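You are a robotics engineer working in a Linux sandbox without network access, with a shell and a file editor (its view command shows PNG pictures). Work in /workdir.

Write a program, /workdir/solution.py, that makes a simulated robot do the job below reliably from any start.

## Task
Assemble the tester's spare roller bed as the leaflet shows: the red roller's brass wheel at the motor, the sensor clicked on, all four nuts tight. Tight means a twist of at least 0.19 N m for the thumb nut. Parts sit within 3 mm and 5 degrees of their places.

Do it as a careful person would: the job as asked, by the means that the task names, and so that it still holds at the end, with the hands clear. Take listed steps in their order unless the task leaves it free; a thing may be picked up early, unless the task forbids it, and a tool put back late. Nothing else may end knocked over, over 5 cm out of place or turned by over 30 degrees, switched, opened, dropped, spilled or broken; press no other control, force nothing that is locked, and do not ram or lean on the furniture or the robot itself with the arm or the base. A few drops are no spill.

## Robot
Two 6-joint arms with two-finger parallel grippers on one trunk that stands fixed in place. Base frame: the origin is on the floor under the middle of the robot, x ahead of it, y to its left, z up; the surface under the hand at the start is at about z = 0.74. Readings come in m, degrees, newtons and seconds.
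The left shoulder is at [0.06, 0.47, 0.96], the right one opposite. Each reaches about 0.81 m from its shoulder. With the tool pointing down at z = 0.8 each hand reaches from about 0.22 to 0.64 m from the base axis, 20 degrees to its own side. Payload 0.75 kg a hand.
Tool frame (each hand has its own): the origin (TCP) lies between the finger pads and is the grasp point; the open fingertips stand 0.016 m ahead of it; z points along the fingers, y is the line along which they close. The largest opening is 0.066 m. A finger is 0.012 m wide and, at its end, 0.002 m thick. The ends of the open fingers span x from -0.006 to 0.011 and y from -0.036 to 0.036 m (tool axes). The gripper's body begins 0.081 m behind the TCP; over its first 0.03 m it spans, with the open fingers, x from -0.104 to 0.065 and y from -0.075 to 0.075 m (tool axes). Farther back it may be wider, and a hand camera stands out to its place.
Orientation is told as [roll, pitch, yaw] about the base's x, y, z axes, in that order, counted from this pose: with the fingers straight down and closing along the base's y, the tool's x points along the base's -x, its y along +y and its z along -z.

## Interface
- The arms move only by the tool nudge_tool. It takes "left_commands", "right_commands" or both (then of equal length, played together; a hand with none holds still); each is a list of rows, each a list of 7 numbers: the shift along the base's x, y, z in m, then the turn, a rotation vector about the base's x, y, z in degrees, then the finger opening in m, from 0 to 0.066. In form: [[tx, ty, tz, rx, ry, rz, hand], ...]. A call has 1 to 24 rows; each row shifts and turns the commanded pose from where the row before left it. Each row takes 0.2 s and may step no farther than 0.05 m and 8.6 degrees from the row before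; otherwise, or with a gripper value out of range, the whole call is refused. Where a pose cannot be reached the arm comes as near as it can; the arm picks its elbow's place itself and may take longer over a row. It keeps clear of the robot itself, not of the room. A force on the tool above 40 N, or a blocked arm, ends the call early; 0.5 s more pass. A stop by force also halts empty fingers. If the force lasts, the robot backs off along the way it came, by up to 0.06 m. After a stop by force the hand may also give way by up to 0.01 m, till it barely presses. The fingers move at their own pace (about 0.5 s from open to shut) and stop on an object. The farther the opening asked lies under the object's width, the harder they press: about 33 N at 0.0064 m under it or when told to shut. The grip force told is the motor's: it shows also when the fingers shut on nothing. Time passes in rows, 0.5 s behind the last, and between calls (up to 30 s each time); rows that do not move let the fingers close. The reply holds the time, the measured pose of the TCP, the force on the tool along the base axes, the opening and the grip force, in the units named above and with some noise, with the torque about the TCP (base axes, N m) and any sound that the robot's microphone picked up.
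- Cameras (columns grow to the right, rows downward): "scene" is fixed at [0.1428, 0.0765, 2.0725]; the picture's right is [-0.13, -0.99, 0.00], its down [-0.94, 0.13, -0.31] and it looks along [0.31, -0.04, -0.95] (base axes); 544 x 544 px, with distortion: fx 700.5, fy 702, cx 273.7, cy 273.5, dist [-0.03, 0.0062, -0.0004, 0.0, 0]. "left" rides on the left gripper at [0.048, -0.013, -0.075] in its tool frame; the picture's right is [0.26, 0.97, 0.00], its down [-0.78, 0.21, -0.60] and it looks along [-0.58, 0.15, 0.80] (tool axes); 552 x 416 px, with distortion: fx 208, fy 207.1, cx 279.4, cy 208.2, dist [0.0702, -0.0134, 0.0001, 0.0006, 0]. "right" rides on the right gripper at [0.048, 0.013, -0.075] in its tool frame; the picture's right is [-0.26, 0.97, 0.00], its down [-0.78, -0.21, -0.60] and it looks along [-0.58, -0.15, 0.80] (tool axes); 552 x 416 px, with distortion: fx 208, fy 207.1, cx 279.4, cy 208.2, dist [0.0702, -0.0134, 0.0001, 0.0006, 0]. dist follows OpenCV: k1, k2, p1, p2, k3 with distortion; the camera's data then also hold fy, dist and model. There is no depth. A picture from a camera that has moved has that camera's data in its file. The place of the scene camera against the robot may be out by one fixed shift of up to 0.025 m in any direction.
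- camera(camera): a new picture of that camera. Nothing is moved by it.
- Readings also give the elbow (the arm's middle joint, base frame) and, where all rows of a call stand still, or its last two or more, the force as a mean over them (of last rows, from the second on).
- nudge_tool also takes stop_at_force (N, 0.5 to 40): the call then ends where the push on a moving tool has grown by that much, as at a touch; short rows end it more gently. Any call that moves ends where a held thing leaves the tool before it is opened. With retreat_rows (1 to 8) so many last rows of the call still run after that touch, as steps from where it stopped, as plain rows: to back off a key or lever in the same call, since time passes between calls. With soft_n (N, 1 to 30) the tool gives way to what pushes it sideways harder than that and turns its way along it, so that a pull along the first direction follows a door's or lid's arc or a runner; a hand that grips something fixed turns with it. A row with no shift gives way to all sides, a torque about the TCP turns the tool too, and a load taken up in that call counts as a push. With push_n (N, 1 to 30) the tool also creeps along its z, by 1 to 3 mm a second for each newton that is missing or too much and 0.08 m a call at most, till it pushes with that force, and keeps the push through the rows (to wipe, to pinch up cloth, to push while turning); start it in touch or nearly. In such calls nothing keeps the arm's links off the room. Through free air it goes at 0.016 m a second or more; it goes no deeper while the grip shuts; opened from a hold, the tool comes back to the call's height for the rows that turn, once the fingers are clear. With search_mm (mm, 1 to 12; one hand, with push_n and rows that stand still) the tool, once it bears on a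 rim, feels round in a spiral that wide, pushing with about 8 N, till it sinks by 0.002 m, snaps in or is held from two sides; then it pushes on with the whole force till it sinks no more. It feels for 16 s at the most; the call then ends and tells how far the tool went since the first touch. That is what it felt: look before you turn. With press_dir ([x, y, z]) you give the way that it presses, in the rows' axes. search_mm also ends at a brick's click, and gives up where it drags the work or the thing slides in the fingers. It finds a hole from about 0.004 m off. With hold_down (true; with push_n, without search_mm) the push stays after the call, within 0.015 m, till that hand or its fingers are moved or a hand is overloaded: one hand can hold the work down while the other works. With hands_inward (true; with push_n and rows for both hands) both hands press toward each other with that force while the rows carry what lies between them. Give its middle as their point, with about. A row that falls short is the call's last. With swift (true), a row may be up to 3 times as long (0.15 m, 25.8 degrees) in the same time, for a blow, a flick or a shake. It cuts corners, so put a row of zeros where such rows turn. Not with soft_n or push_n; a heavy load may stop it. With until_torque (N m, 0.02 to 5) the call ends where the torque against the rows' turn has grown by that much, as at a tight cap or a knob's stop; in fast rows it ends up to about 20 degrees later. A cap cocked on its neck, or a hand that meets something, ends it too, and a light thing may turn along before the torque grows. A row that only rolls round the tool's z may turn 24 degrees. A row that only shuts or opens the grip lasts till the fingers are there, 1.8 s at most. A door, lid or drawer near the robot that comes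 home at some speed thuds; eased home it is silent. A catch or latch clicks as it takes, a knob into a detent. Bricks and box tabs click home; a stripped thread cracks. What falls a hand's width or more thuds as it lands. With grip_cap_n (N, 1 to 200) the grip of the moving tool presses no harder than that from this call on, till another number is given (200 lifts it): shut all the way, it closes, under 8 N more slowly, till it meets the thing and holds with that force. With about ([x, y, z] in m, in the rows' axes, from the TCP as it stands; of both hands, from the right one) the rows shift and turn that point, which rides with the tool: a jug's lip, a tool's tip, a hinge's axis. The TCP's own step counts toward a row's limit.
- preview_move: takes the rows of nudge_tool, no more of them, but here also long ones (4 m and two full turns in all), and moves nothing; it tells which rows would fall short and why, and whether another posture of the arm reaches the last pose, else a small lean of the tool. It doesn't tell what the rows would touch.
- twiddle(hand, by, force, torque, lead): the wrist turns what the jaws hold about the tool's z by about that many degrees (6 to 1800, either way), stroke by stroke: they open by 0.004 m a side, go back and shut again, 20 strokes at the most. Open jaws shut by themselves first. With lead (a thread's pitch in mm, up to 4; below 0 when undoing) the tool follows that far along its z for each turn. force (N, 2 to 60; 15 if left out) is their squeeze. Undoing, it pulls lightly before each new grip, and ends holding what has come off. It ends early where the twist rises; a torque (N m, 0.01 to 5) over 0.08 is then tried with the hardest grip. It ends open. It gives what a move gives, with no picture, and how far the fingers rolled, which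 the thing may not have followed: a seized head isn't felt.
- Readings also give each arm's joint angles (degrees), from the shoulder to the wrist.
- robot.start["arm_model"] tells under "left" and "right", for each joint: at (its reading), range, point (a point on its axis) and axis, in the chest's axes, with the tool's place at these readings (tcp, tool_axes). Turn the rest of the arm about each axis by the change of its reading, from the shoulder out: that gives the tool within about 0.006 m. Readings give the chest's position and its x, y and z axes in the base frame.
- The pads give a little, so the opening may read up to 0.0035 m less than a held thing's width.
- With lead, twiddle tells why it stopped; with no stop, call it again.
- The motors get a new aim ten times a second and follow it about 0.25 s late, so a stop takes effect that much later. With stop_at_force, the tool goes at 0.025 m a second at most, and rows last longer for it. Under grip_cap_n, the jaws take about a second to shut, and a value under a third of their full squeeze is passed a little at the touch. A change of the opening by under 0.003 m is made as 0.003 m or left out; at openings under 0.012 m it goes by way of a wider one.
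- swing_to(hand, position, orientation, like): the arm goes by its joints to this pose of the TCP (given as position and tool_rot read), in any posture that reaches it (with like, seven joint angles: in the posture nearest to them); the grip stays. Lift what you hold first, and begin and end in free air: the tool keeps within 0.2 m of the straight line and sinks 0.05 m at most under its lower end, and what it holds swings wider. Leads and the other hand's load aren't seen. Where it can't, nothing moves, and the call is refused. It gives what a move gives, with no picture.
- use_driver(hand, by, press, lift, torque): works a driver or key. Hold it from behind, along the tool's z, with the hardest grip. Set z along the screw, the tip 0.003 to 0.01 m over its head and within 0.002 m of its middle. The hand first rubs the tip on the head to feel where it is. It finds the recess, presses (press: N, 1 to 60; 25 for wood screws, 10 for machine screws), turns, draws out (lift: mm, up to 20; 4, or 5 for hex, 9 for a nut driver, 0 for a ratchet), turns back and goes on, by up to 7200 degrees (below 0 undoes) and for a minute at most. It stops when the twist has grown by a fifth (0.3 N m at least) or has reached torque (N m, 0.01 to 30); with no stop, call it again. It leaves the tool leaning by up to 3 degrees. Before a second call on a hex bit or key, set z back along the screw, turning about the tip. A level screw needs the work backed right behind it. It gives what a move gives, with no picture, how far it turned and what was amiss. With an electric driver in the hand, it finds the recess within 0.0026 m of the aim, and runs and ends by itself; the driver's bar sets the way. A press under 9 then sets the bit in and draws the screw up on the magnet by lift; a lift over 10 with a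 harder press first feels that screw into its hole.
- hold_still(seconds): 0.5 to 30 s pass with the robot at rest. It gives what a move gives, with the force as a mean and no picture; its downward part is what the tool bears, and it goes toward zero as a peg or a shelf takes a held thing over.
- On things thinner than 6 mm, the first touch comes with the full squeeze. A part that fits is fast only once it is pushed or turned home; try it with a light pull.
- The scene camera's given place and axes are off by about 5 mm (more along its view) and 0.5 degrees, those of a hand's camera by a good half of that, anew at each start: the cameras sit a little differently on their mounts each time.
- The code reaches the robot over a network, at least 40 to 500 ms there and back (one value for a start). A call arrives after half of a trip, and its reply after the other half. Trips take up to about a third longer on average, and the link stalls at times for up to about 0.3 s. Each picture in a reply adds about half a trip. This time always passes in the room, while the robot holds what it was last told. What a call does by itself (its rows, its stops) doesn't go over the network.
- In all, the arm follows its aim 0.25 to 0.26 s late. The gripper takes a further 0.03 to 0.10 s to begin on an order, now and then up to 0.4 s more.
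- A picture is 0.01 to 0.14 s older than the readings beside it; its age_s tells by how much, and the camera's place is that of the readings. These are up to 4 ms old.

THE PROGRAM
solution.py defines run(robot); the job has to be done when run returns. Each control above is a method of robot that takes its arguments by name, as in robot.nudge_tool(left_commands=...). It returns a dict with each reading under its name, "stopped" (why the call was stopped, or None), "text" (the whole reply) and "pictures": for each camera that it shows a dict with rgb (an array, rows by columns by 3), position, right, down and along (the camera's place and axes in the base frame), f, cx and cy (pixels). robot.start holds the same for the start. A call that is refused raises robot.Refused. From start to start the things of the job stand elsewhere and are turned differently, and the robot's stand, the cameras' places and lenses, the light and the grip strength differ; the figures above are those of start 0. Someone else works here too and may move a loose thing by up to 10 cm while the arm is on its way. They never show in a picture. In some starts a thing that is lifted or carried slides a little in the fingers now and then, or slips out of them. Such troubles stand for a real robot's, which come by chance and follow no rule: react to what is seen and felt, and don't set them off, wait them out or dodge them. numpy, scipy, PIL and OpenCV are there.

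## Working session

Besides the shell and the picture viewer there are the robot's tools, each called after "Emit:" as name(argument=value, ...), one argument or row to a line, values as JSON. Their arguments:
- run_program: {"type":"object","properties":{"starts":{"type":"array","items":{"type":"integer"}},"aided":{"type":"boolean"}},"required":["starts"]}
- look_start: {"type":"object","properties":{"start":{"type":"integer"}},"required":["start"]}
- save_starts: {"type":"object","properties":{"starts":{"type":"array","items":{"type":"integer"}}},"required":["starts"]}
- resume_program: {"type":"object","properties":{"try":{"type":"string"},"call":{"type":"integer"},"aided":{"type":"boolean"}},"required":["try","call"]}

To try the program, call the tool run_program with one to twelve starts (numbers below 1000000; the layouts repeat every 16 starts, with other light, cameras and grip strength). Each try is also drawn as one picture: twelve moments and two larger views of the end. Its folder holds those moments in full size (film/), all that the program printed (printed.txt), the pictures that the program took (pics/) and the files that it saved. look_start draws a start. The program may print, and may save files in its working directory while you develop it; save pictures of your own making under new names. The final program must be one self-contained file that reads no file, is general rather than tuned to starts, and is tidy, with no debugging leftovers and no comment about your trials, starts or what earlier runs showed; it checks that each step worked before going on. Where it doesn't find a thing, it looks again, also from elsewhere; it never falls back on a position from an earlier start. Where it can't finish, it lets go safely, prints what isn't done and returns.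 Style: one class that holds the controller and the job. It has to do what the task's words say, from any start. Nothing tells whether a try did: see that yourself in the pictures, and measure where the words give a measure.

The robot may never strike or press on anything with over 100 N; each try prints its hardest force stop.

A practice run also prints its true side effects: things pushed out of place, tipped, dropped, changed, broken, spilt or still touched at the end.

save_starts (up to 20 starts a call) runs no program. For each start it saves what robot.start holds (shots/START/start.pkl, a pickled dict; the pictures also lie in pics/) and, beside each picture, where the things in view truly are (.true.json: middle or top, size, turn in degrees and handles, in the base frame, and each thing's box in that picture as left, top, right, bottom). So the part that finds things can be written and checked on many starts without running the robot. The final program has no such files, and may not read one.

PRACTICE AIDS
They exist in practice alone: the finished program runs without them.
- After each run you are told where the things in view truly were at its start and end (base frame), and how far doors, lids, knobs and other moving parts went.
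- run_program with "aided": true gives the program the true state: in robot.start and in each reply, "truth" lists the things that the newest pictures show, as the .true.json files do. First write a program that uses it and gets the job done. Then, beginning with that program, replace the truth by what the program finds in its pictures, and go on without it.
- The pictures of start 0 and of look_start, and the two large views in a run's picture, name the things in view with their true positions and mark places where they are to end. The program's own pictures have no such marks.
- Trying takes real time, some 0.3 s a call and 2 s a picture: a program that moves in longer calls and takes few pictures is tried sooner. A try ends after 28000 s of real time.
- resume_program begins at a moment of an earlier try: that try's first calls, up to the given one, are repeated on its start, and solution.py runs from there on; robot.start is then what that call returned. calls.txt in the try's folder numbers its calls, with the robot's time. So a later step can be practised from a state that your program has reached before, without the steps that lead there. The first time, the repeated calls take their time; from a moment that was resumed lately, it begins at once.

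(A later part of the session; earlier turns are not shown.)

```bash
cd /workdir && wc -l src/* && cat src/a_geometry.py src/b_models.py
```

```text
  112 src/a_geometry.py
  151 src/b_models.py
  184 src/c_vision.py
   89 src/c_wide.py
   87 src/d_kinds.py
  269 src/m_robot.py
   60 src/m_seek.py
  129 src/n_pull.py
  227 src/o_handle.py
  126 src/p_nuts.py
 1434 total
"""Assembles the spare roller bed: sensor, four rollers, two clamp bars, four thumb nuts.

Parts are located by fitting their edges to the pictures. The bed's frame also serves as the
calibration target for both arms and the scene camera. Poses are 4 x 4 matrices in metres.
"""
from itertools import product
from types import SimpleNamespace as Record

import cv2
import numpy as np
from scipy.spatial import ConvexHull
from scipy.spatial.transform import Rotation

MM = 0.001
TABLE = 0.74
PLATE_TOP = TABLE + 13 * MM
REACH_AHEAD = 0.71
DOWN = np.diag([-1.0, 1.0, -1.0])
UP = np.array([0.0, 0.0, 1.0])


# Poses

def pose(p=(0, 0, 0), R=None):
    T = np.eye(4)
    T[:3, 3] = p
    if R is not None:
        T[:3, :3] = R
    return T


def turn(vector):
    return cv2.Rodrigues(np.array(vector, float))[0]


def yawed(angle):
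    return turn([0, 0, angle])


def heading(v):
    return np.arctan2(v[1], v[0])


def wrap(angle, period=2 * np.pi):
    return (angle + period / 2) % period - period / 2


def unit(v):
    return v / (np.linalg.norm(v, axis=-1, keepdims=True) + 1e-15)


def squared_up(axes):
    """The rotation whose columns are nearest to these axes."""
    u, _, vt = np.linalg.svd(np.transpose(axes))
    return u @ vt


def inv(T):
    return pose(-T[:3, :3].T @ T[:3, 3], T[:3, :3].T)


def carry(T, points):
    return np.asarray(points, float) @ T[:3, :3].T + T[:3, 3]


def twist(x):
    return pose(x[:3], turn(x[3:]))


def untwist(T):
    return np.r_[T[:3, 3], Rotation.from_matrix(T[:3, :3]).as_rotvec()]


def gap(A, B):
    """The shift and the turn, in base axes, that lead from pose A to pose B."""
    return untwist(pose(B[:3, 3] - A[:3, 3], B[:3, :3] @ A[:3, :3].T))


def spread(mm, degrees, about=None):
    """Covariance of a pose that is uncertain along and about the axes of `about`."""
    sigma = np.r_[np.broadcast_to(mm, 3) * MM, np.radians(np.broadcast_to(degrees, 3))]
    A = np.eye(6)
    if about is not None:
        A[:3, :3] = A[3:, 3:] = about[:3, :3]
        A[:3, 3:] = np.cross(about[:3, 3], about[:3, :3].T).T
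    return A @ np.diag(sigma ** 2) @ A.T


def forward(arm, q):
    """The tool's pose and Jacobian at joint angles q."""
    R, t, axes, points = np.eye(3), np.zeros(3), [], []
    for axis, point, angle in zip(arm.axes, arm.points, q - arm.zero):
        axes.append(R @ axis)
        points.append(R @ point + t)
        R = R @ turn(axis * angle)
        t = points[-1] - R @ point
    T = pose(t, R) @ arm.home
    return T, np.vstack([np.cross(axes, T[:3, 3] - points).T, np.transpose(axes)])


def inverse(arm, goal, q):
    """The joint angles next to q that bring the tool to the goal."""
    for _ in range(30):
        T, J = forward(arm, q)
        error = gap(T, goal)
        if np.abs(error).max() < 1e-6:
            break
        step = np.linalg.solve(J.T @ J + 1e-6 * np.eye(6), J.T @ error)
        q = q + step * min(1, 0.4 / np.abs(step).max())
    return q


# Shapes, given in millimetres: edge samples to match, and convex solids that hide them

def new_shape(step):
    return Record(step=step, points=[], tangents=[], rods=[], solids=[])


def between(a, b, count):
    return a + np.outer((np.arange(count) + 0.5) / count, b - a)


def add_line(shape, a, b):
    a, b = np.array(a, float), np.array(b, float)
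    count = max(1, round(np.linalg.norm(b - a) / shape.step))
    shape.points += list(between(a, b, count))
    shape.tangents += [unit(b - a)] * count


def add_prism(shape, outline, depth):
    near = np.array(outline, float)
    far = near + depth
    for i in range(len(near)):
        add_line(shape, near[i - 1], near[i])
        add_line(shape, far[i - 1], far[i])
        add_line(shape, near[i], far[i])


def add_box(shape, xs, ys, zs):
    add_prism(shape, [(xs[i], ys[j], zs[0]) for i, j in ((0, 0), (1, 0), (1, 1), (0, 1))],
              (0, 0, zs[1] - zs[0]))
    shape.solids.append(list(product(xs, ys, zs)))


def circle(centre, axis, radius, count):
    u = unit(np.cross(axis, (1.0, 0, 0)))
    angles = 2 * np.pi * (np.arange(count) + 0.5) / count
    spokes = np.outer(np.cos(angles), u) + np.outer(np.sin(angles), np.cross(axis, u))
    return centre + radius * spokes, np.cross(axis, spokes)


def add_circle(shape, centre, radius, axis=UP):
    points, tangents = circle(centre, axis, radius, max(16, int(2 * np.pi * radius / shape.step)))
    shape.points += list(points)
    shape.tangents += list(tangents)


def add_rod(shape, a, b, radius):
    a, b = np.array(a, float), np.array(b, float)
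    axis = unit(b - a)
    for end in (a, b):
        add_circle(shape, end, radius, axis)
    count = max(2, int(np.linalg.norm(b - a) / shape.step))
    shape.rods.append((between(a, b, count) * MM, axis, radius * MM))
    shape.solids.append(np.vstack([circle(end, axis, radius, 12)[0] for end in (a, b)]))


def finished(shape):
    shape.points, shape.tangents = np.array(shape.points) * MM, np.array(shape.tangents)
    shape.solids = [np.array(solid) * MM for solid in shape.solids]
    faces = [np.unique(ConvexHull(solid).equations.round(7), axis=0) for solid in shape.solids]
    most = max(map(len, faces))
    shape.planes = np.array([f[np.arange(most) % len(f)] for f in faces], np.float32)
    return shape


RAIL_Y, RAIL_TOP, STUD_X, STUD_TOP, AXLE_Z = 61, 27, 98, 47, 18.7
NOTCHES = (-67, -33, 33, 67)
SENSOR_HEIGHT, BAR_HEIGHT, NUT_HEIGHT, THREAD_PITCH = 23.3, 11.6, 15, 1.25


def frame_shape():
    """Origin on the plate under the sensor's peg; the motor is at -x on the +y side."""
    shape = new_shape(3)
    add_box(shape, (-113.7, 113.7), (-77, 113.7), (-11, 0))
    sides = [-110] + [x + s * 8.45 for x in NOTCHES for s in (-1, 1)] + [110]
    teeth = [[(a, 10.6), (a, 25.2), (a + 1.4, RAIL_TOP), (b - 1.4, RAIL_TOP), (b, 25.2), (b, 10.6)]
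             for a, b in zip(sides[::2], sides[1::2])]
    foot = [(sides[-1], 0), (sides[0], 0)]
    for y in (-RAIL_Y, RAIL_Y):
        add_prism(shape, [(x, y - 8, z) for x, z in foot + sum(teeth, [])[1:-1]], (0, 16, 0))
        for outline in teeth + [foot + [teeth[0][0], teeth[-1][-1]]]:
            shape.solids.append([(x, y + s, z) for x, z in outline for s in (-8, 8)])
        for x in (-STUD_X, STUD_X):
            add_rod(shape, (x, y, RAIL_TOP), (x, y, STUD_TOP - 0.9), 3.75)
            add_circle(shape, (x, y, STUD_TOP + 0.1), 2.95)
    add_box(shape, (-3.9, 3.9), (-7, 7), (0, 6.1))
    add_box(shape, (-3, 3), (-6, 6), (6.1, 8))
    add_rod(shape, (-86.2, 82.9, 19), (-86.2, 110.9, 19), 11.8)
    add_rod(shape, (-86.2, 71.8, 19), (-86.2, 80.2, 19), 5.3)
    return finished(shape)


def sensor_shape():
    """Origin in the middle of the top."""
    shape = new_shape(2)
    add_box(shape, (-9.7, 9.7), (-14.8, 14.8), (-SENSOR_HEIGHT, 0))
    for y in (-7, 7):
        add_circle(shape, (0, y, 0.55), 3.25)
    return finished(shape)


def roller_shape(wheel):
    """Origin in the middle of the body, the axis along y, the brass wheel at +y."""
    shape = new_shape(3)
    add_rod(shape, (0, -51.3, 0), (0, 51.3, 0), 9.95)
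    for s in (-1, 1):
        add_rod(shape, (0, s * 55.05, 0), (0, s * 62.8, 0), 7.9)
    if wheel:
        add_rod(shape, (0, 71.8, 0), (0, 79.6, 0), 12.1)
    return finished(shape)


def bar_shape():
    """Origin in the middle of the top, the length along x."""
    shape = new_shape(4)
    add_box(shape, (-109.9, 109.9), (-8, 8), (-BAR_HEIGHT, 0))
    for x in (-STUD_X, STUD_X):
        add_circle(shape, (x, 0, 0), 4.55)
    return finished(shape)


def nut_shape():
    """Origin in the middle of the top; the narrow collar is underneath."""
    shape = new_shape(2)
    add_rod(shape, (0, 0, -10), (0, 0, 0), 12.6)
    add_rod(shape, (0, 0, -NUT_HEIGHT), (0, 0, -10), 8)
    add_circle(shape, (0, 0, 0), 4.15)
    return finished(shape)


def finger_shape(opening):
    """Both fingers in the tool's frame."""
    tip, heel = (9.1, 0.4, 17), (-0.7, 0, 15.8)
    bend, root, back = (-10.4, 2.7, -10.8), (-22.8, 6.1, -45.3), (18.2, 23.6, -31.5)
    apex, kink, corner = (2.5, 2.05, -1.5), (9.8, 5.4, -37), (-16.9, 7.3, -55.6)
    edges = ((tip, heel), (heel, bend), (bend, root), (tip, back), (apex, kink), (apex, corner),
             ((2, 7.5, -55.6), corner))
    wedge = [tip, heel, bend, root, back, (18, 5, -31.5), (-24, 7, -58), (-10, 24, -31.5)]
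    knuckle = [(x, y, z) for x, z in ((18, -31), (24, -37), (26, -46), (22, -54), (0, -50))
               for y in (6, 28)]
    base = list(product((-24, 18), (7, 30), (-56, -72)))
    shape = new_shape(2.5)
    for side in (-1, 1):
        def placed(points):
            return (np.array(points) + (0, opening / MM / 2, 0)) * (1, side, 1)
        for edge in edges:
            a, b = placed(edge)
            add_line(shape, a, a + (b - a) * (0.8 if edge[1] is back else 1))
        shape.solids += [placed(solid) for solid in (wedge, knuckle, base)]
    return finished(shape)
```

```bash
cd /workdir && cat src/c_vision.py src/c_wide.py src/d_kinds.py
```

```text
# Fitting a shape's edges to a picture

def make_view(picture):
    rgb = np.asarray(picture["rgb"])
    axes = [picture[name] for name in ("right", "down", "along")]
    return Record(
        T=pose(picture["position"], squared_up(axes)), rgb=rgb,
        image=cv2.GaussianBlur(np.sqrt(rgb.astype(np.float32) / 255 + 0.02), (0, 0), 0.6),
        focus=np.array([picture["f"], picture.get("fy", picture["f"])]),
        centre=np.array([picture["cx"], picture["cy"]]),
        distortion=picture.get("dist", (0, 0, 0, 0, 0)), free=np.ones(rgb.shape[:2], bool))


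def project(view, points):
    depth = np.maximum(points[..., 2], MM)
    x, y = points[..., 0] / depth, points[..., 1] / depth
    r = np.minimum(x * x + y * y, 3.3)
    k1, k2, p1, p2, k3 = view.distortion
    gain = 1 + r * (k1 + r * (k2 + r * k3))
    bent = [x * gain + 2 * p1 * x * y + p2 * (r + 2 * x * x),
            y * gain + p1 * (r + 2 * y * y) + 2 * p2 * x * y]
    return np.stack(bent, -1) * view.focus + view.centre


def sample(image, pixels):
    pixels = pixels.astype(np.float32)
    return cv2.remap(image, pixels[..., 0], pixels[..., 1], cv2.INTER_LINEAR,
                     borderMode=cv2.BORDER_REPLICATE)


def is_free(view, pixels):
    height, width = view.free.shape
    u, v = np.moveaxis(np.rint(np.clip(pixels, 0, (width - 1, height - 1))).astype(int), -1, 0)
    return (u > 2) & (u < width - 3) & (v > 2) & (v < height - 3) & view.free[v, u]


def cover(view, shape, T):
    """Marks what a shape hides in the view, so that nothing is matched there."""
    mask = np.zeros(view.free.shape, np.uint8)
    for solid in shape.solids:
        corners = carry(T, solid)
        points = np.vstack([corners, ((corners[:, None] + corners) / 2).reshape(-1, 3)])
        pixels = project(view, points[points[:, 2] > 5 * MM]).clip(-2000, 2000)
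        if len(pixels) > 2:
            cv2.fillConvexPoly(mask, cv2.convexHull(np.rint(pixels).astype(np.int32)), 1)
    view.free = view.free & (cv2.dilate(mask, np.ones((7, 7), np.uint8)) == 0)


def hidden(shape, eye, points):
    """Which points lie behind one of the shape's solids, seen from the eye."""
    normals, offsets = shape.planes[..., :3].reshape(-1, 3), shape.planes[..., 3].ravel() + 1e-4
    a = normals @ eye.astype(np.float32) + offsets
    b = points.astype(np.float32) @ normals.T + offsets
    with np.errstate(divide="ignore", invalid="ignore"):
        t = a / (a - b)
    size = (len(points),) + shape.planes.shape[:2]
    enter = np.where(a > 0, np.where(b > 0, 2, t), 0).reshape(size).max(2)
    leave = np.where((a <= 0) & (b > 0), t, 1).reshape(size).min(2)
    return (enter < leave).any(1)


def visible_edges(shape, T, others=()):
    """Edge samples of a shape at T in the camera; `others` are shapes in its own frame."""
    eye = inv(T)[:3, 3]
    points, tangents = [shape.points], [shape.tangents]
    for spine, axis, radius in shape.rods:
        sight = eye - spine[0]
        sight -= axis * (sight @ axis)
        ratio = radius / max(np.linalg.norm(sight), radius)
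        if ratio < 0.8:
            side = np.cross(axis, unit(sight)) * np.sqrt(1 - ratio ** 2)
            points += [spine + radius * (unit(sight) * ratio + s * side) for s in (-1, 1)]
            tangents.append(np.tile(axis, (2 * len(spine), 1)))
    points, tangents = np.concatenate(points), np.concatenate(tangents)
    for other, place in [(shape, pose()), *others]:
        back = inv(place)
        seen = ~hidden(other, carry(back, eye), carry(back, points))
        points, tangents = points[seen], tangents[seen]
    return points, tangents


def in_picture(view, T, points, tangents):
    """The samples that show in the view, with their pixels and edge normals."""
    ahead = carry(T, points)
    pixels = project(view, ahead)
    along = project(view, ahead + 1e-4 * tangents @ T[:3, :3].T) - pixels
    long_enough = np.linalg.norm(along, axis=1) * ahead[:, 2] > 0.2e-4 * view.focus[0]
    shown = is_free(view, pixels) & (ahead[:, 2] > 0.015) & long_enough
    return points[shown], pixels[shown], unit(along[shown])[:, ::-1] * (-1, 1)


def match_edges(view, pixels, normals, sigma):
    """For each sample, the offset of the likeliest edge along its normal, and its weight."""
    reach = np.ceil(2.5 * sigma) + 2
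    steps = np.arange(-reach, reach + 0.1, 0.5)
    lines = pixels[:, None] + normals[:, None] * steps[:, None]
    along = (normals[:, ::-1] * (1, -1))[:, None]
    profile = sum(sample(view.image, lines + k * along) for k in (-1, 0, 1)) / 3
    slope = np.linalg.norm(profile[:, 2:] - profile[:, :-2], axis=2)
    a, b, c = slope[:, :-2], slope[:, 1:-1], slope[:, 2:]
    offset = steps[2:-2] + 0.25 * (a - c) / np.minimum(a - 2 * b + c, -1e-9)
    weight = ((b >= a) & (b > c)) * b * b / (b * b + 0.025 ** 2)
    weight = weight * np.exp(-0.5 * (offset / sigma) ** 2)
    best = np.arange(len(pixels)), weight.argmax(1)
    return offset[best], weight[best]


def refine(view, shape, T, guess, doubt, others=(), sigmas=(3, 2, 1.5, 1, 0.7, 0.7)):
    """Pulls the pose T onto the nearest edges, held back by the guess and its covariance."""
    prior = np.linalg.inv(doubt)
    for i, sigma in enumerate(sigmas):
        if i % 2 == 0:
            edges = visible_edges(shape, T, others)
        points, pixels, normals = in_picture(view, T, *edges)
        if len(points) < 10:
            return Record(T=T, information=0 * prior, score=0, support=0)
        offset, weight = match_edges(view, pixels, normals, sigma)
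        moved = project(view, carry(T, points[:, None] + 1e-5 * np.eye(3))) - pixels[:, None]
        slope = np.einsum("nkj,nj->nk", moved, normals) * 1e5
        J = np.c_[slope, np.cross(points, slope)]
        weighted = J.T * weight / (2 * sigma) ** 2
        pull = weighted @ offset - prior @ untwist(inv(guess) @ T)
        T = T @ twist(np.linalg.solve(weighted @ J + prior, pull))
    return Record(T=T, information=weighted @ J, score=weight.mean(), support=weight.sum())


def evidence(fit):
    """Edges found less edges missed: compares fits that show different amounts of a shape."""
    return fit.support * (1 - 0.33 / max(fit.score, 0.01))


def edge_maps(image, free, blur, floor=0.025):
    """Edge strength in eight directions, widened by `blur` pixels."""
    gx, gy = (cv2.Sobel(image, cv2.CV_32F, k, 1 - k, scale=1 / 8) for k in (1, 0))
    xx, yy, xy = (gx * gx).sum(2), (gy * gy).sum(2), (gx * gy).sum(2)
    strength = (xx + yy) / (xx + yy + floor ** 2) * free
    double_angle = np.arctan2(2 * xy, xx - yy)
    maps = []
    for k in range(8):
        edges = (strength * np.exp(4 * np.cos(double_angle - k * np.pi / 4) - 4)).astype(np.float32)
        edges = cv2.dilate(edges, np.ones((blur // 2 * 2 + 1,) * 2, np.uint8))
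        edges = cv2.GaussianBlur(edges, (0, 0), blur / 2)
        maps.append(edges - 0.7 * cv2.GaussianBlur(edges, (0, 0), 3 * blur))
    return np.array(maps)


def direction_of(normals):
    return np.rint(heading(normals.T) * 8 / np.pi).astype(int) % 8


def search(view, shape, guess, doubt, others=(), keep=5):
    """The best fit of a shape among poses drawn around the guess."""
    random = np.random.default_rng(0)
    points, _, normals = in_picture(view, guess, *visible_edges(shape, guess, others))
    fits = [refine(view, shape, guess, guess, doubt, others)]
    if len(points) < 10:
        return fits[0]
    chosen = random.permutation(len(points))[:250]
    points, directions = points[chosen], direction_of(normals[chosen])
    maps, root = edge_maps(view.image, view.free, 4), np.linalg.cholesky(doubt)

    def rate(draws):
        x = draws @ root.T
        turned = points @ Rotation.from_rotvec(x[:, 3:]).as_matrix().transpose(0, 2, 1)
        pixels = project(view, carry(guess, turned + x[:, None, :3]))
        at = np.rint(pixels.clip(0, np.subtract(view.free.shape[::-1], 1))).astype(int)
        return maps[directions, at[..., 1], at[..., 0]].mean(1) - 0.002 * (draws ** 2).sum(1)

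    draws = random.normal(size=(3000, 6)) * 1.2
    for scatter, best in ((0.3, 60), (0.12, 30)):
        draws = draws[np.argsort(-rate(draws))[:best]]
        brood = draws[:, None] + random.normal(size=(best, 40, 6)) * scatter
        brood[:, 0] = draws
        draws = brood[np.arange(best), rate(brood.reshape(-1, 6)).reshape(best, 40).argmax(1)]
    tried = [project(view, carry(fits[0].T, points))]
    for draw in draws[np.argsort(-rate(draws))]:
        T = guess @ twist(root @ draw)
        pixels = project(view, carry(T, points))
        if len(fits) <= keep and all(np.abs(pixels - p).sum(1).mean() > 3 for p in tried):
            tried.append(pixels)
            fits.append(refine(view, shape, T, guess, doubt, others))
    return max(fits, key=lambda fit: fit.support * fit.score)


# Spotting things anywhere on the table, in a view laid flat on a grid

CELL = 2 * MM
GRID = np.stack(np.broadcast_arrays(np.arange(0.17, 0.8, CELL), np.arange(-0.62, 0.56, CELL)[:, None],
                                    TABLE + 0.016), -1)


def tints(view):
    """Red and blue against green, and brightness, as logarithms relative to the table's white."""
    red, green, blue = np.moveaxis(np.log(view.rgb.astype(np.float32) + 8), -1, 0)
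    tint = np.stack([red - green, blue - green, (red + green + blue) / 3], -1)
    seen = tint[view.free]
    pale = (np.abs(seen[:, :2]).sum(1) < 0.5) & (seen[:, 2] >= np.median(seen[:, 2]))
    return tint - np.median(seen[pale] if pale.any() else seen, 0)


def flatten(view):
    pixels = project(view, carry(inv(view.T), GRID))
    free = is_free(view, pixels)
    return Record(edges=edge_maps(sample(view.image, pixels), free, 2), free=free,
                  tints=sample(tints(view), pixels))


def outline_of(shape, count):
    """Points around the main solid as seen from above, and their normals, as complex numbers."""
    corners = shape.solids[0][:, :2].round(6)
    corners = corners[ConvexHull(corners).vertices] @ (1, 1j)
    sides = np.roll(corners, -1) - corners
    ends = np.cumsum(abs(sides))
    along = (np.arange(count) + 0.5) / count * ends[-1]
    i = np.searchsorted(ends, along)
    return corners[i] + sides[i] * (1 - (ends[i] - along) / abs(sides[i])), sides[i] * 1j


def likeness(flat, tint, tolerance):
    return np.exp(-0.5 * (((flat.tints - tint) / tolerance) ** 2).sum(-1)) * flat.free


def sweep(flat, kind, most):
    """The places where a kind's outline and colour match best: rows of score, x, y, yaw."""
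    outline, normals = outline_of(kind.shape, 48)
    inner = outline.mean() + 0.7 * (outline[::2] - outline.mean())
    size, pad = flat.free.shape, 90
    maps = np.r_[flat.edges, [likeness(flat, *kind.tint)]].astype(np.float32)
    maps = np.pad(maps, ((0, 0), (pad, pad), (pad, pad)))
    best, best_yaw = np.zeros(size, np.float32), np.zeros(size)
    for yaw in np.arange(0, np.pi, min(0.2, 4.5 * MM / abs(outline).max())):
        channels = np.r_[np.rint((np.angle(normals) + yaw) * 8 / np.pi) % 8, [8] * len(inner)]
        cells = (np.r_[outline, inner] - outline.mean()) * np.exp(1j * yaw) / CELL + pad * (1 + 1j)
        score = np.zeros(size, np.float32)
        for k, i, j in np.rint([channels, cells.imag, cells.real]).astype(int).T:
            score += maps[k, i:i + size[0], j:j + size[1]]
        best_yaw[score > best] = yaw
        best = np.maximum(best, score)
    best[GRID[..., 0] > REACH_AHEAD] = 0
    places = []
    for _ in range(most):
        cell = np.unravel_index(best.argmax(), size)
        places.append((best[cell] / len(outline), *GRID[cell][:2], best_yaw[cell]))
        local = ((GRID - GRID[cell])[..., :2] @ (1, 1j)) * np.exp(-1j * best_yaw[cell])
        best[(abs(local.real) < 1.3 * np.ptp(outline.real) / 2 + 0.005)
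             & (abs(local.imag) < 1.3 * np.ptp(outline.imag) / 2 + 0.005)] = 0
    return places


def spot(view, flat, kind, most):
    """The likeliest things of a kind in a view; a good one has a merit of 1.4 or more."""
    found = []
    for match, x, y, yaw in sweep(flat, kind, most):
        footing = pose((x, y, TABLE), yawed(yaw))
        guesses = [inv(view.T) @ footing @ stance for stance in kind.stances]
        fits = [refine(view, kind.shape, T, T, spread(3, kind.tilt)) for T in guesses]
        fit = max(fits, key=lambda fit: fit.score)
        found.append(Record(kind=kind, footing=footing, T=view.T @ fit.T, merit=match + fit.score))
    return found


def tray_points(flat):
    """Points along the rims of the yellow trays, and others that mark the ground they cover."""
    yellow = (likeness(flat, *TRAY_TINT) > 0.2).astype(np.uint8)
    for operation, size in ((cv2.MORPH_CLOSE, 15), (cv2.MORPH_OPEN, 25)):
        yellow = cv2.morphologyEx(yellow, operation, np.ones((size, size), np.uint8))
    trays = np.zeros_like(yellow)
    for contour in cv2.findContours(yellow, cv2.RETR_EXTERNAL, cv2.CHAIN_APPROX_SIMPLE)[0]:
        cv2.fillConvexPoly(trays, cv2.convexHull(contour), 1)
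    rims = trays > cv2.erode(trays, np.ones((3, 3), np.uint8))
    return np.r_[GRID[rims][::2] - UP * 0.003, GRID[::8, ::8][trays[::8, ::8] > 0] - UP * 0.03]


# The kinds of part. A grip is the tool's pose in the part's frame: `grips` serve to fit the part,
# `rough_grips` only to lay it down elsewhere, in one of its `rests`. `stances` are the ways it may
# be found lying, `alike` the turns that leave it the same, `tilt` its angles' doubt in degrees.

def turned(yaw=0, pitch=0, roll=0):
    roll, pitch, yaw = np.radians([roll, pitch, yaw])
    return pose(R=yawed(yaw) @ turn((roll, 0, 0)) @ turn((0, pitch, 0)))


def grip_at(tips, yaw, pitch=0, roll=0):
    """The grip whose lower fingertip corner is at this height (mm); angles in degrees."""
    height = tips + 6 * abs(np.sin(np.radians(pitch)))
    return pose(UP * height * MM) @ turned(yaw, pitch, roll) @ pose((0, 0, 0.016), DOWN)


def lying(shape, T, height):
    """The turned pose T, centred over the origin and resting on a support this high (mm)."""
    main, everything = carry(T, shape.solids[0]), carry(T, np.vstack(shape.solids))
    return pose((*-main.mean(0)[:2], height * MM - everything[:, 2].min())) @ T


def width_in(shape, grip):
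    return np.ptp(carry(inv(grip), shape.solids[0])[:, 1])


def frame_kind():
    shape = frame_shape()
    return Record(name="frame", shape=shape, tint=((-0.26, 0.06, -0.5), (0.12, 0.1, 0.35)),
                  stances=[lying(shape, turned(yaw), 2) for yaw in (0, 180)], tilt=(0.5, 0.5, 2))


def sensor_kind():
    shape = sensor_shape()
    grips = [grip_at(-15, yaw, pitch) for yaw in (90, -90) for pitch in range(-24, 25, 8)]
    return Record(name="sensor", shape=shape, tint=((-0.27, 0.53, -0.53), (0.2, 0.2, 0.4)),
                  stances=[lying(shape, pose(), 2)], tilt=(1, 1, 8), alike=[pose(), turned(180)],
                  grips=grips, rough_grips=grips, rests=[(pose(), 0)], gape=16 * MM)


def roller_kind(name, wheel, tint):
    shape = roller_shape(wheel)
    grips = [pose((0, 0.006 * wheel, 0)) @ grip_at(0, yaw, pitch, roll) @ pose((0, 0, 0.008))
             for yaw in (-90, 90) for pitch in range(-30, 31, 6) for roll in (-12, 0, 12)]
    stances = [pose(UP * 0.016) @ turned(yaw) for yaw in ((0, 180) if wheel else (0,))]
    alike = [turned(yaw, pitch) for yaw in ((0,) if wheel else (0, 180)) for pitch in range(-24, 25, 4)]
    return Record(name=name, shape=shape, tint=tint, stances=stances, tilt=(1.5, 0.01, 5),
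                  alike=alike, grips=grips, rough_grips=grips, rests=[(pose(), 0)], gape=14 * MM)


def bar_kind():
    shape = bar_shape()
    on_edge = pose(UP * -BAR_HEIGHT / 2 * MM) @ turned(roll=90)
    leans = list(product((0, 180), range(-36, 37, 12), range(-24, 25, 6)))
    rough_grips = ([grip_at(-7.5, *lean) for lean in leans]
                   + [on_edge @ grip_at(-2, *lean) for lean in leans])
    rests = [(turned(roll=roll), cost)
             for roll, cost in ((0, 0), (-40, 0), (-140, 0), (-90, 20))]
    return Record(name="clamp bar", shape=shape, tint=((0, 0.04, -0.05), (0.08, 0.1, 0.3)),
                  stances=[lying(shape, pose(), 8), lying(shape, turned(roll=-90), 2)],
                  tilt=(6, 2, 3), alike=[pose(), turned(180)],
                  grips=[grip_at(-9.5, yaw, pitch) for yaw in (0, 180) for pitch in range(-30, 31, 6)],
                  rough_grips=rough_grips, rests=rests, gape=13 * MM)


def nut_kind():
    shape = nut_shape()
    yaws = range(0, 360, 15)
    grips = [grip_at(-11, yaw, pitch) for yaw in yaws for pitch in range(-32, 33, 8)]
    return Record(name="thumb nut", shape=shape, tint=((0.18, -0.7, -0.4), (0.2, 0.3, 0.6)),
                  stances=[lying(shape, pose(), 2)], tilt=(1, 1, 0.01),
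                  alike=[turned(yaw) for yaw in yaws],
                  grips=grips, rough_grips=grips, rests=[(pose(), 0)], gape=12 * MM)


FRAME, SENSOR, BAR, NUT = frame_kind(), sensor_kind(), bar_kind(), nut_kind()
DRIVE_ROLLER = roller_kind("red roller", True, ((1, -0.07, -0.7), (0.25, 0.2, 0.4)))
IDLE_ROLLER = roller_kind("idle roller", False, ((0.02, 0.04, -1.1), (0.12, 0.12, 0.3)))
TRAY_TINT = (0.16, -0.72, -0.35), (0.12, 0.2, 0.35)

STUDS = np.array([(x, y, STUD_TOP) for x in (-STUD_X, STUD_X) for y in (-RAIL_Y, RAIL_Y)]) * MM
LEAFLET = [(kind, pose(np.multiply(place, MM))) for kind, place in (
    (SENSOR, (0, 0, SENSOR_HEIGHT)),
    (DRIVE_ROLLER, (NOTCHES[0], 0, AXLE_Z)),
    *((IDLE_ROLLER, (x, 0, AXLE_Z)) for x in NOTCHES[1:]),
    *((BAR, (0, y, RAIL_TOP + BAR_HEIGHT)) for y in (RAIL_Y, -RAIL_Y)),
    *((NUT, stud / MM + UP * NUT_HEIGHT) for stud in STUDS))]
```

```bash
cd /workdir && cat src/m_robot.py src/m_seek.py
```

```text
JOINTS = [0, 1, 3, 4, 5, 6]
JOINT_RANGE = np.radians([[-165, -95, 10, -100, -95, -168], [165, 62, 170, 100, 118, 168]])
FRICTION_LEAD = 0.9 * np.radians([0.2, 0.83, 0.45, 0.13, 0.26, 0.22])
STIFFNESS = np.array([43, 265, 227, 10.4, 37, 10.4])
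WRIST_BEHIND_TOOL, WRIST_REACH = 0.2, 0.59
GRIPPER_BODY = [(x, y * s, -0.09) for x, y in ((0.065, 0.075), (-0.065, 0.075), (-0.104, 0.04))
                for s in (-1, 1)]
TRUNK_FRONT = 0.133
WIDE_OPEN = 0.066
TRAVEL_HEIGHT = TABLE + 0.12
STROKE, SLOW_FROM, NUT_GAPE = 300, 2000, 0.037
SURE_TWIST, FULL_TWIST = 0.27, 0.36
SCENE, BED = slice(18, 24), slice(24, 27)


class Setback(Exception):
    """A step did not work out."""


class RollerBedJob:
    def __init__(self, robot):
        self.robot = robot
        self.left, self.right = self.arms = self.new_arm("left", 1), self.new_arm("right", -1)
        self.read(robot.start)
        for arm in self.arms:
            reading = forward(arm.model, arm.q)[0]
            arm.aim = inverse(arm.model, pose(reading[:3, 3], DOWN), arm.q)
            arm.mount = inv(reading) @ make_view(robot.start["pictures"][arm.name]).T
            arm.told_mount = arm.mount
        # Per arm six joint offsets and a shift, the scene camera's error, the frame's x, y, yaw.
        self.state = np.zeros(27)
        arm_doubt = np.r_[np.radians([1, 1, 1, 2.5, 2.5, 2.5]), [4 * MM] * 3]
        scene_doubt = np.r_[[15 * MM] * 3, np.radians([0.5] * 3)]
        self.doubt = np.diag(np.r_[arm_doubt, arm_doubt, scene_doubt, 1, 1, 1] ** 2)
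        self.parts, self.fitted, self.misses, self.trays = [], [], [], np.zeros((0, 3))

    def new_arm(self, name, side):
        told, chest = self.robot.start["arm_model"][name], self.robot.start["chest position"]
        model = Record(zero=np.radians(told["at"])[JOINTS], axes=unit(np.array(told["axis"]))[JOINTS],
                       points=np.add(told["point"], chest)[JOINTS],
                       home=pose(np.add(told["tcp"], chest), squared_up(told["tool_axes"])))
        first = 0 if side > 0 else 9
        return Record(name=name, side=side, model=model, shoulder=model.points[1], sag=np.zeros(6),
                      offsets=slice(first, first + 6), shift=slice(first + 6, first + 9),
                      opening=WIDE_OPEN, held=None, parked=False)

    # Where the hands truly are

    def read(self, reply):
        self.reply = reply
        for arm in self.arms:
            R = Rotation.from_euler("xyz", reply[arm.name + "_tool_rot"], degrees=True).as_matrix()
            q = np.radians(reply[arm.name + "_joint angles"])[JOINTS]
            arm.q = inverse(arm.model, pose(reply[arm.name + "_position"], R @ DOWN), q)
            arm.width = reply[arm.name + "_grip_width"]

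    def tool(self, arm, q=None, state=None):
        q, state = arm.q if q is None else q, self.state if state is None else state
        return pose(state[arm.shift]) @ forward(arm.model, q + state[arm.offsets])[0]

    def joints_for(self, arm, goal, q=None):
        offsets = self.state[arm.offsets]
        if q is None:
            waist = heading(carry(goal, (0, 0, -WRIST_BEHIND_TOOL)) - arm.shoulder)
            wrist = arm.side * wrap(heading(-goal[:3, 0]) - waist)
            q = np.array([-arm.side * waist, 0.25, 1.35, 0, 1.55, wrist])
        return inverse(arm.model, pose(-self.state[arm.shift]) @ goal, q + offsets) - offsets

    def stretch(self, arm, goal):
        wrist = carry(goal, (0, 0, -WRIST_BEHIND_TOOL)) - self.state[arm.shift]
        return np.linalg.norm(wrist - arm.shoulder)

    def reaches(self, arm, goal, rises=(0,)):
        """Whether the tool can take this pose, raised by each of these heights."""
        if any(self.stretch(arm, pose(UP * rise) @ goal) > WRIST_REACH for rise in rises):
            return False
        q = self.joints_for(arm, goal)
        body = carry(forward(arm.model, q)[0], GRIPPER_BODY)
        return body[:, 0].min() > TRUNK_FRONT and np.all((JOINT_RANGE[0] < q) & (q < JOINT_RANGE[1]))

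    def awkwardness(self, arm, goal, rises):
        if not self.reaches(arm, goal, rises):
            return np.inf
        return (10 * (1 + goal[2, 2]) + 0.1 * self.joints_for(arm, goal)[5] ** 2
                + 15 * max(0, self.stretch(arm, goal) - 0.56))

    def leaning(self, arm, point, yaw=None, rises=(0,)):
        """The most upright pose at a point; by default the camera is on the shoulder's side."""
        outward = heading(point - arm.shoulder)
        upright = yawed(outward if yaw is None else yaw) @ DOWN
        for lean in np.radians(np.arange(0, 60, 2)):
            goal = pose(point, turn(yawed(outward) @ (0, -lean, 0)) @ upright)
            if self.reaches(arm, goal, rises):
                return goal
        raise Setback("a place is out of reach")

    # Moving

    def send(self, aims, most_turn=8.4, **options):
        """Plays joint aims, given by arm name; False if the hands were stopped or fell short."""
        arms = [arm for arm in self.arms if arm.name in aims]
        steps = []
        for arm in arms:
            poses = [forward(arm.model, q)[0] for q in (arm.aim, *aims[arm.name])]
            steps.append([gap(A, B) for A, B in zip(poses, poses[1:])])
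            arm.aim, arm.parked = aims[arm.name][-1], False
        steps = np.array(steps)
        steps[..., 3:] = np.degrees(steps[..., 3:])
        lengths = np.linalg.norm(steps.reshape(len(arms), -1, 2, 3), axis=3) / (0.048, most_turn)
        pieces = lengths.max((0, 2)).astype(int) + 1
        steps = np.repeat(steps / pieces[:, None], pieces, axis=1)
        for first in range(0, steps.shape[1], 24):
            rows = {arm.name + "_commands": [[*row, arm.opening] for row in own.tolist()]
                    for arm, own in zip(arms, steps[:, first:first + 24])}
            self.read(self.robot.nudge_tool(**rows, **options))
            if self.reply["stopped"]:
                for arm in self.arms:
                    arm.aim = arm.q
                return False
            if "short by" in self.reply["text"]:
                for arm in arms:
                    if arm.name + " hand" in self.reply["text"] or first + 24 < steps.shape[1]:
                        arm.aim = arm.q + arm.sag
                return False
        return True

    def route(self, arm, goal, q, step, count=1):
        """Joint angles along the straight way from q to the goal."""
        start, end = self.tool(arm, q)[:3, 3], self.joints_for(arm, goal)
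        line = goal[:3, 3] - start
        count = max(count, int(max(np.linalg.norm(line) / step, np.abs(end - q).max() / 0.12)) + 1)
        path = []
        for t in np.arange(1, count + 1) / count:
            blend = q + t * (end - q)
            T = pose(start + t * line, self.tool(arm, blend)[:3, :3])
            path.append(self.joints_for(arm, T, blend))
        return path

    def aims_along(self, arm, path):
        """Aims that lead each joint through its friction and make up for its sag."""
        way = np.clip(np.diff([arm.q, *path], axis=0) * len(path) / np.radians(0.12), -1, 1)
        lead = way * FRICTION_LEAD
        return np.array([arm.q + lead[0], *(path + lead), path[-1] + lead[-1], path[-1]]) + arm.sag

    def move(self, arm, *goals, step=0.03, free=True):
        """Takes the tool through the goals; a move in free air also shows how the arm sags."""
        path = [arm.q]
        for goal in goals:
            path += self.route(arm, goal, path[-1], step)
        if not self.send({arm.name: self.aims_along(arm, path[1:])}):
            raise Setback(self.reply["stopped"] or "a place is out of reach")
        if free:
            arm.sag = arm.sag + (path[-1] - arm.q) * (0.4 if len(path) < 5 else 0.7)

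    def press(self, arm, *newtons):
        """Bears straight down with each of these forces in turn, from where the tool is."""
        give = -forward(arm.model, arm.q)[1][2] / STIFFNESS
        if not self.send({arm.name: arm.q + arm.sag + np.outer(newtons, give)}):
            raise Setback(self.reply["stopped"] or "a place is out of reach")

    def roll(self, arm, degrees, step=23, **options):
        """Turns the last joint alone, clockwise as seen from above; False if it was stopped."""
        angles = np.r_[np.linspace(0, degrees, int(abs(degrees) / step) + 2)[1:], degrees, degrees]
        aims = arm.aim - np.outer(np.radians(angles), arm.side * np.eye(6)[5])
        return self.send({arm.name: aims}, most_turn=24, **options)

    def settle(self, arm, goal, within=1.5 * MM, tries=5):
        """Repeats a move until the tool rests close to the goal."""
        for _ in range(tries):
            error = gap(self.tool(arm), goal)
            if np.linalg.norm(error * (1, 1, 0.5, 0.03, 0.03, 0.03)) < within:
                return
            self.move(arm, goal)

    def raised(self, arm, T, height):
        """The pose lifted to at least this height, and drawn in as far as the reach demands."""
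        T = pose(UP * max(0, height - T[2, 3])) @ T
        inward = unit((arm.shoulder - T[:3, 3]) * (1, 1, 0))
        for distance in np.arange(0, 0.1, 0.004):
            if self.reaches(arm, pose(distance * inward) @ T):
                return pose(distance * inward) @ T
        return T

    def travel(self, arm, goal):
        here = self.tool(arm)
        self.move(arm, self.raised(arm, here, TRAVEL_HEIGHT), self.raised(arm, goal, TRAVEL_HEIGHT),
                  goal, step=0.04)

    def park(self, but=None):
        for arm in self.arms:
            if arm is not but and not arm.parked:
                self.travel(arm, self.leaning(arm, np.array([0.3, 0.48 * arm.side, 1.0])))
                arm.parked = True

    def grip(self, arm, opening, **options):
        arm.opening = opening
        rows = {arm.name + "_commands": [[0, 0, 0, 0, 0, 0, opening]] * 3}
        self.read(self.robot.nudge_tool(**rows, **options))

    # Seeing

    def look(self, arm=None):
        """A view from a hand's camera, or else from the scene camera."""
        name = arm.name if arm else "scene"
        view = make_view(self.robot.camera(camera=name)["pictures"][name])
        view.arm, view.told = arm, view.T
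        if arm:
            view.q = arm.q = inverse(arm.model, view.told @ inv(arm.told_mount), arm.q)
            cover(view, finger_shape(arm.width), inv(arm.mount))
        view.T = self.eye(view, self.state)
        if not arm:
            for other in self.arms:
                cover(view, self.bulk(other), inv(view.T))
        return view

    def bulk(self, arm):
        """An arm as three rough solids."""
        tool, cube = self.tool(arm), 0.04 * np.array(list(product((-1, 1), repeat=3)))
        elbow, wrist = self.reply[arm.name + "_elbow"], carry(tool, (0, 0, -WRIST_BEHIND_TOOL))
        hand = np.r_[GRIPPER_BODY, cube / 2, cube + (0.07, 0, -0.08)]
        return Record(solids=[np.r_[cube + arm.shoulder, cube + elbow], np.r_[cube + elbow, cube + wrist],
                              np.r_[cube + wrist, carry(tool, hand)]])

    def eye(self, view, state):
        if view.arm:
            return self.tool(view.arm, view.q, state) @ view.arm.mount
        return pose(state[SCENE][:3]) @ view.told @ pose(R=turn(state[SCENE][3:]))

    def bed(self, state=None):
        x, y, yaw = (self.state if state is None else state)[BED]
        return pose((x, y, PLATE_TOP), yawed(yaw))

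    def find_fingers(self, arm):
        """Learns from the open fingers in its picture how the camera sits on the hand."""
        view = make_view(self.robot.camera(camera=arm.name)["pictures"][arm.name])
        fit = search(view, finger_shape(arm.width), inv(arm.told_mount), spread(3, 0.3))
        if fit.score > 0.65:
            arm.mount = inv(fit.T)
        return fit.score > 0.65

    def foresee(self, view, state):
        """The frame's pose in the view, how it depends on the state, and what the state misses."""
        T = inv(self.eye(view, state)) @ self.bed(state)
        slopes = [untwist(inv(T) @ inv(self.eye(view, x)) @ self.bed(x)) * 1e5
                  for x in state + 1e-5 * np.eye(len(state))]
        return T, np.transpose(slopes), spread(0.7, 0.2, about=inv(T))

    def sight_frame(self, view):
        """Fits the frame in a view and corrects the state; returns its pose as seen, or None."""
        T, H, noise = self.foresee(view, self.state)
        others = [(part.kind.shape, part.seat) for part in self.fitted]
        if view.arm and view.arm.held:
            held = view.arm.held
            others.append((held.kind.shape, inv(T) @ inv(view.arm.mount) @ held.in_hand))
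        fit = search(view, FRAME.shape, T, H @ self.doubt @ H.T + noise, others)
        if fit.score < 0.45 or fit.support < 40:
            return None
        noise = noise + np.linalg.inv(fit.information + np.eye(6))
        state = self.state
        for _ in range(3):
            T, H, _ = self.foresee(view, state)
            gain = self.doubt @ H.T @ np.linalg.inv(H @ self.doubt @ H.T + noise)
            state = self.state + gain @ (untwist(inv(T) @ fit.T) + H @ (state - self.state))
        self.state, self.doubt = state, self.doubt - gain @ H @ self.doubt
        view.T = self.eye(view, state)
        return view.T @ fit.T

    def loosen_frame(self, mm, degrees):
        self.doubt[BED, BED] += np.diag([mm * MM, mm * MM, np.radians(degrees)]) ** 2

    # Finding things

    def overviews(self):
        """Views of the table: the scene camera's, then more and more from the raised hands."""
        self.park()
        yield self.look()
        for arm in self.arms[::-1]:
            self.park(but=arm)
            arm.opening = WIDE_OPEN
            for bearing, distance in product((0.35, 0.9), (0.6, 0.45, 0.3)):
                point = arm.shoulder + yawed(-arm.side * bearing) @ (distance, 0, 0.03)
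                self.travel(arm, self.leaning(arm, point))
                yield self.look(arm)

    def find_frame(self):
        for view in self.overviews():
            if self.doubt[BED, BED].max() < 0.1 and self.sight_frame(view) is not None:
                return
            best = max(spot(view, flatten(view), FRAME, 2), key=lambda frame: frame.merit)
            state, doubt = self.state.copy(), self.doubt.copy()
            self.state[BED] = *best.T[:2, 3], heading(best.T[:3, 0])
            self.loosen_frame(30, 3)
            if best.merit > 0.7 and self.sight_frame(view) is not None:
                return
            self.state, self.doubt = state, doubt
        raise Setback("the frame wasn't found")

    def spot_parts(self, view, kinds):
        """Adds the loose parts of these kinds that show in the view."""
        bed = inv(view.T) @ self.bed()
        cover(view, Record(solids=FRAME.shape.solids[1:]), bed)
        for part in self.fitted:
            cover(view, part.kind.shape, bed @ part.seat)
        flat = flatten(view)
        if not view.arm:
            self.trays = tray_points(flat)
        for kind in kinds:
            wanted = sum(k is kind for k, _ in LEAFLET[len(self.fitted):])
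            found = spot(view, flat, kind, wanted + 3) if wanted else []
            for part in found:
                part.merit -= 0.15 * sum(k is kind and np.linalg.norm((T - part.footing)[:2, 3]) < 0.015
                                         for k, T in self.misses)
            found.sort(key=lambda part: -part.merit)
            self.parts += [part for part in found[:wanted] if part.merit > 1.25]

    def survey(self):
        self.park()
        self.parts = []
        self.spot_parts(self.look(), (SENSOR, DRIVE_ROLLER, IDLE_ROLLER, BAR, NUT))

    def find(self, kind):
        """The likeliest loose part of a kind; if none is known, looks for one all over the table."""
        views = self.overviews()
        while not any(part.kind is kind for part in self.parts):
            view = next(views, None)
            if view is None:
                raise Setback(f"no {kind.name} was found")
            self.spot_parts(view, [kind])
        return next(part for part in self.parts if part.kind is kind)
```

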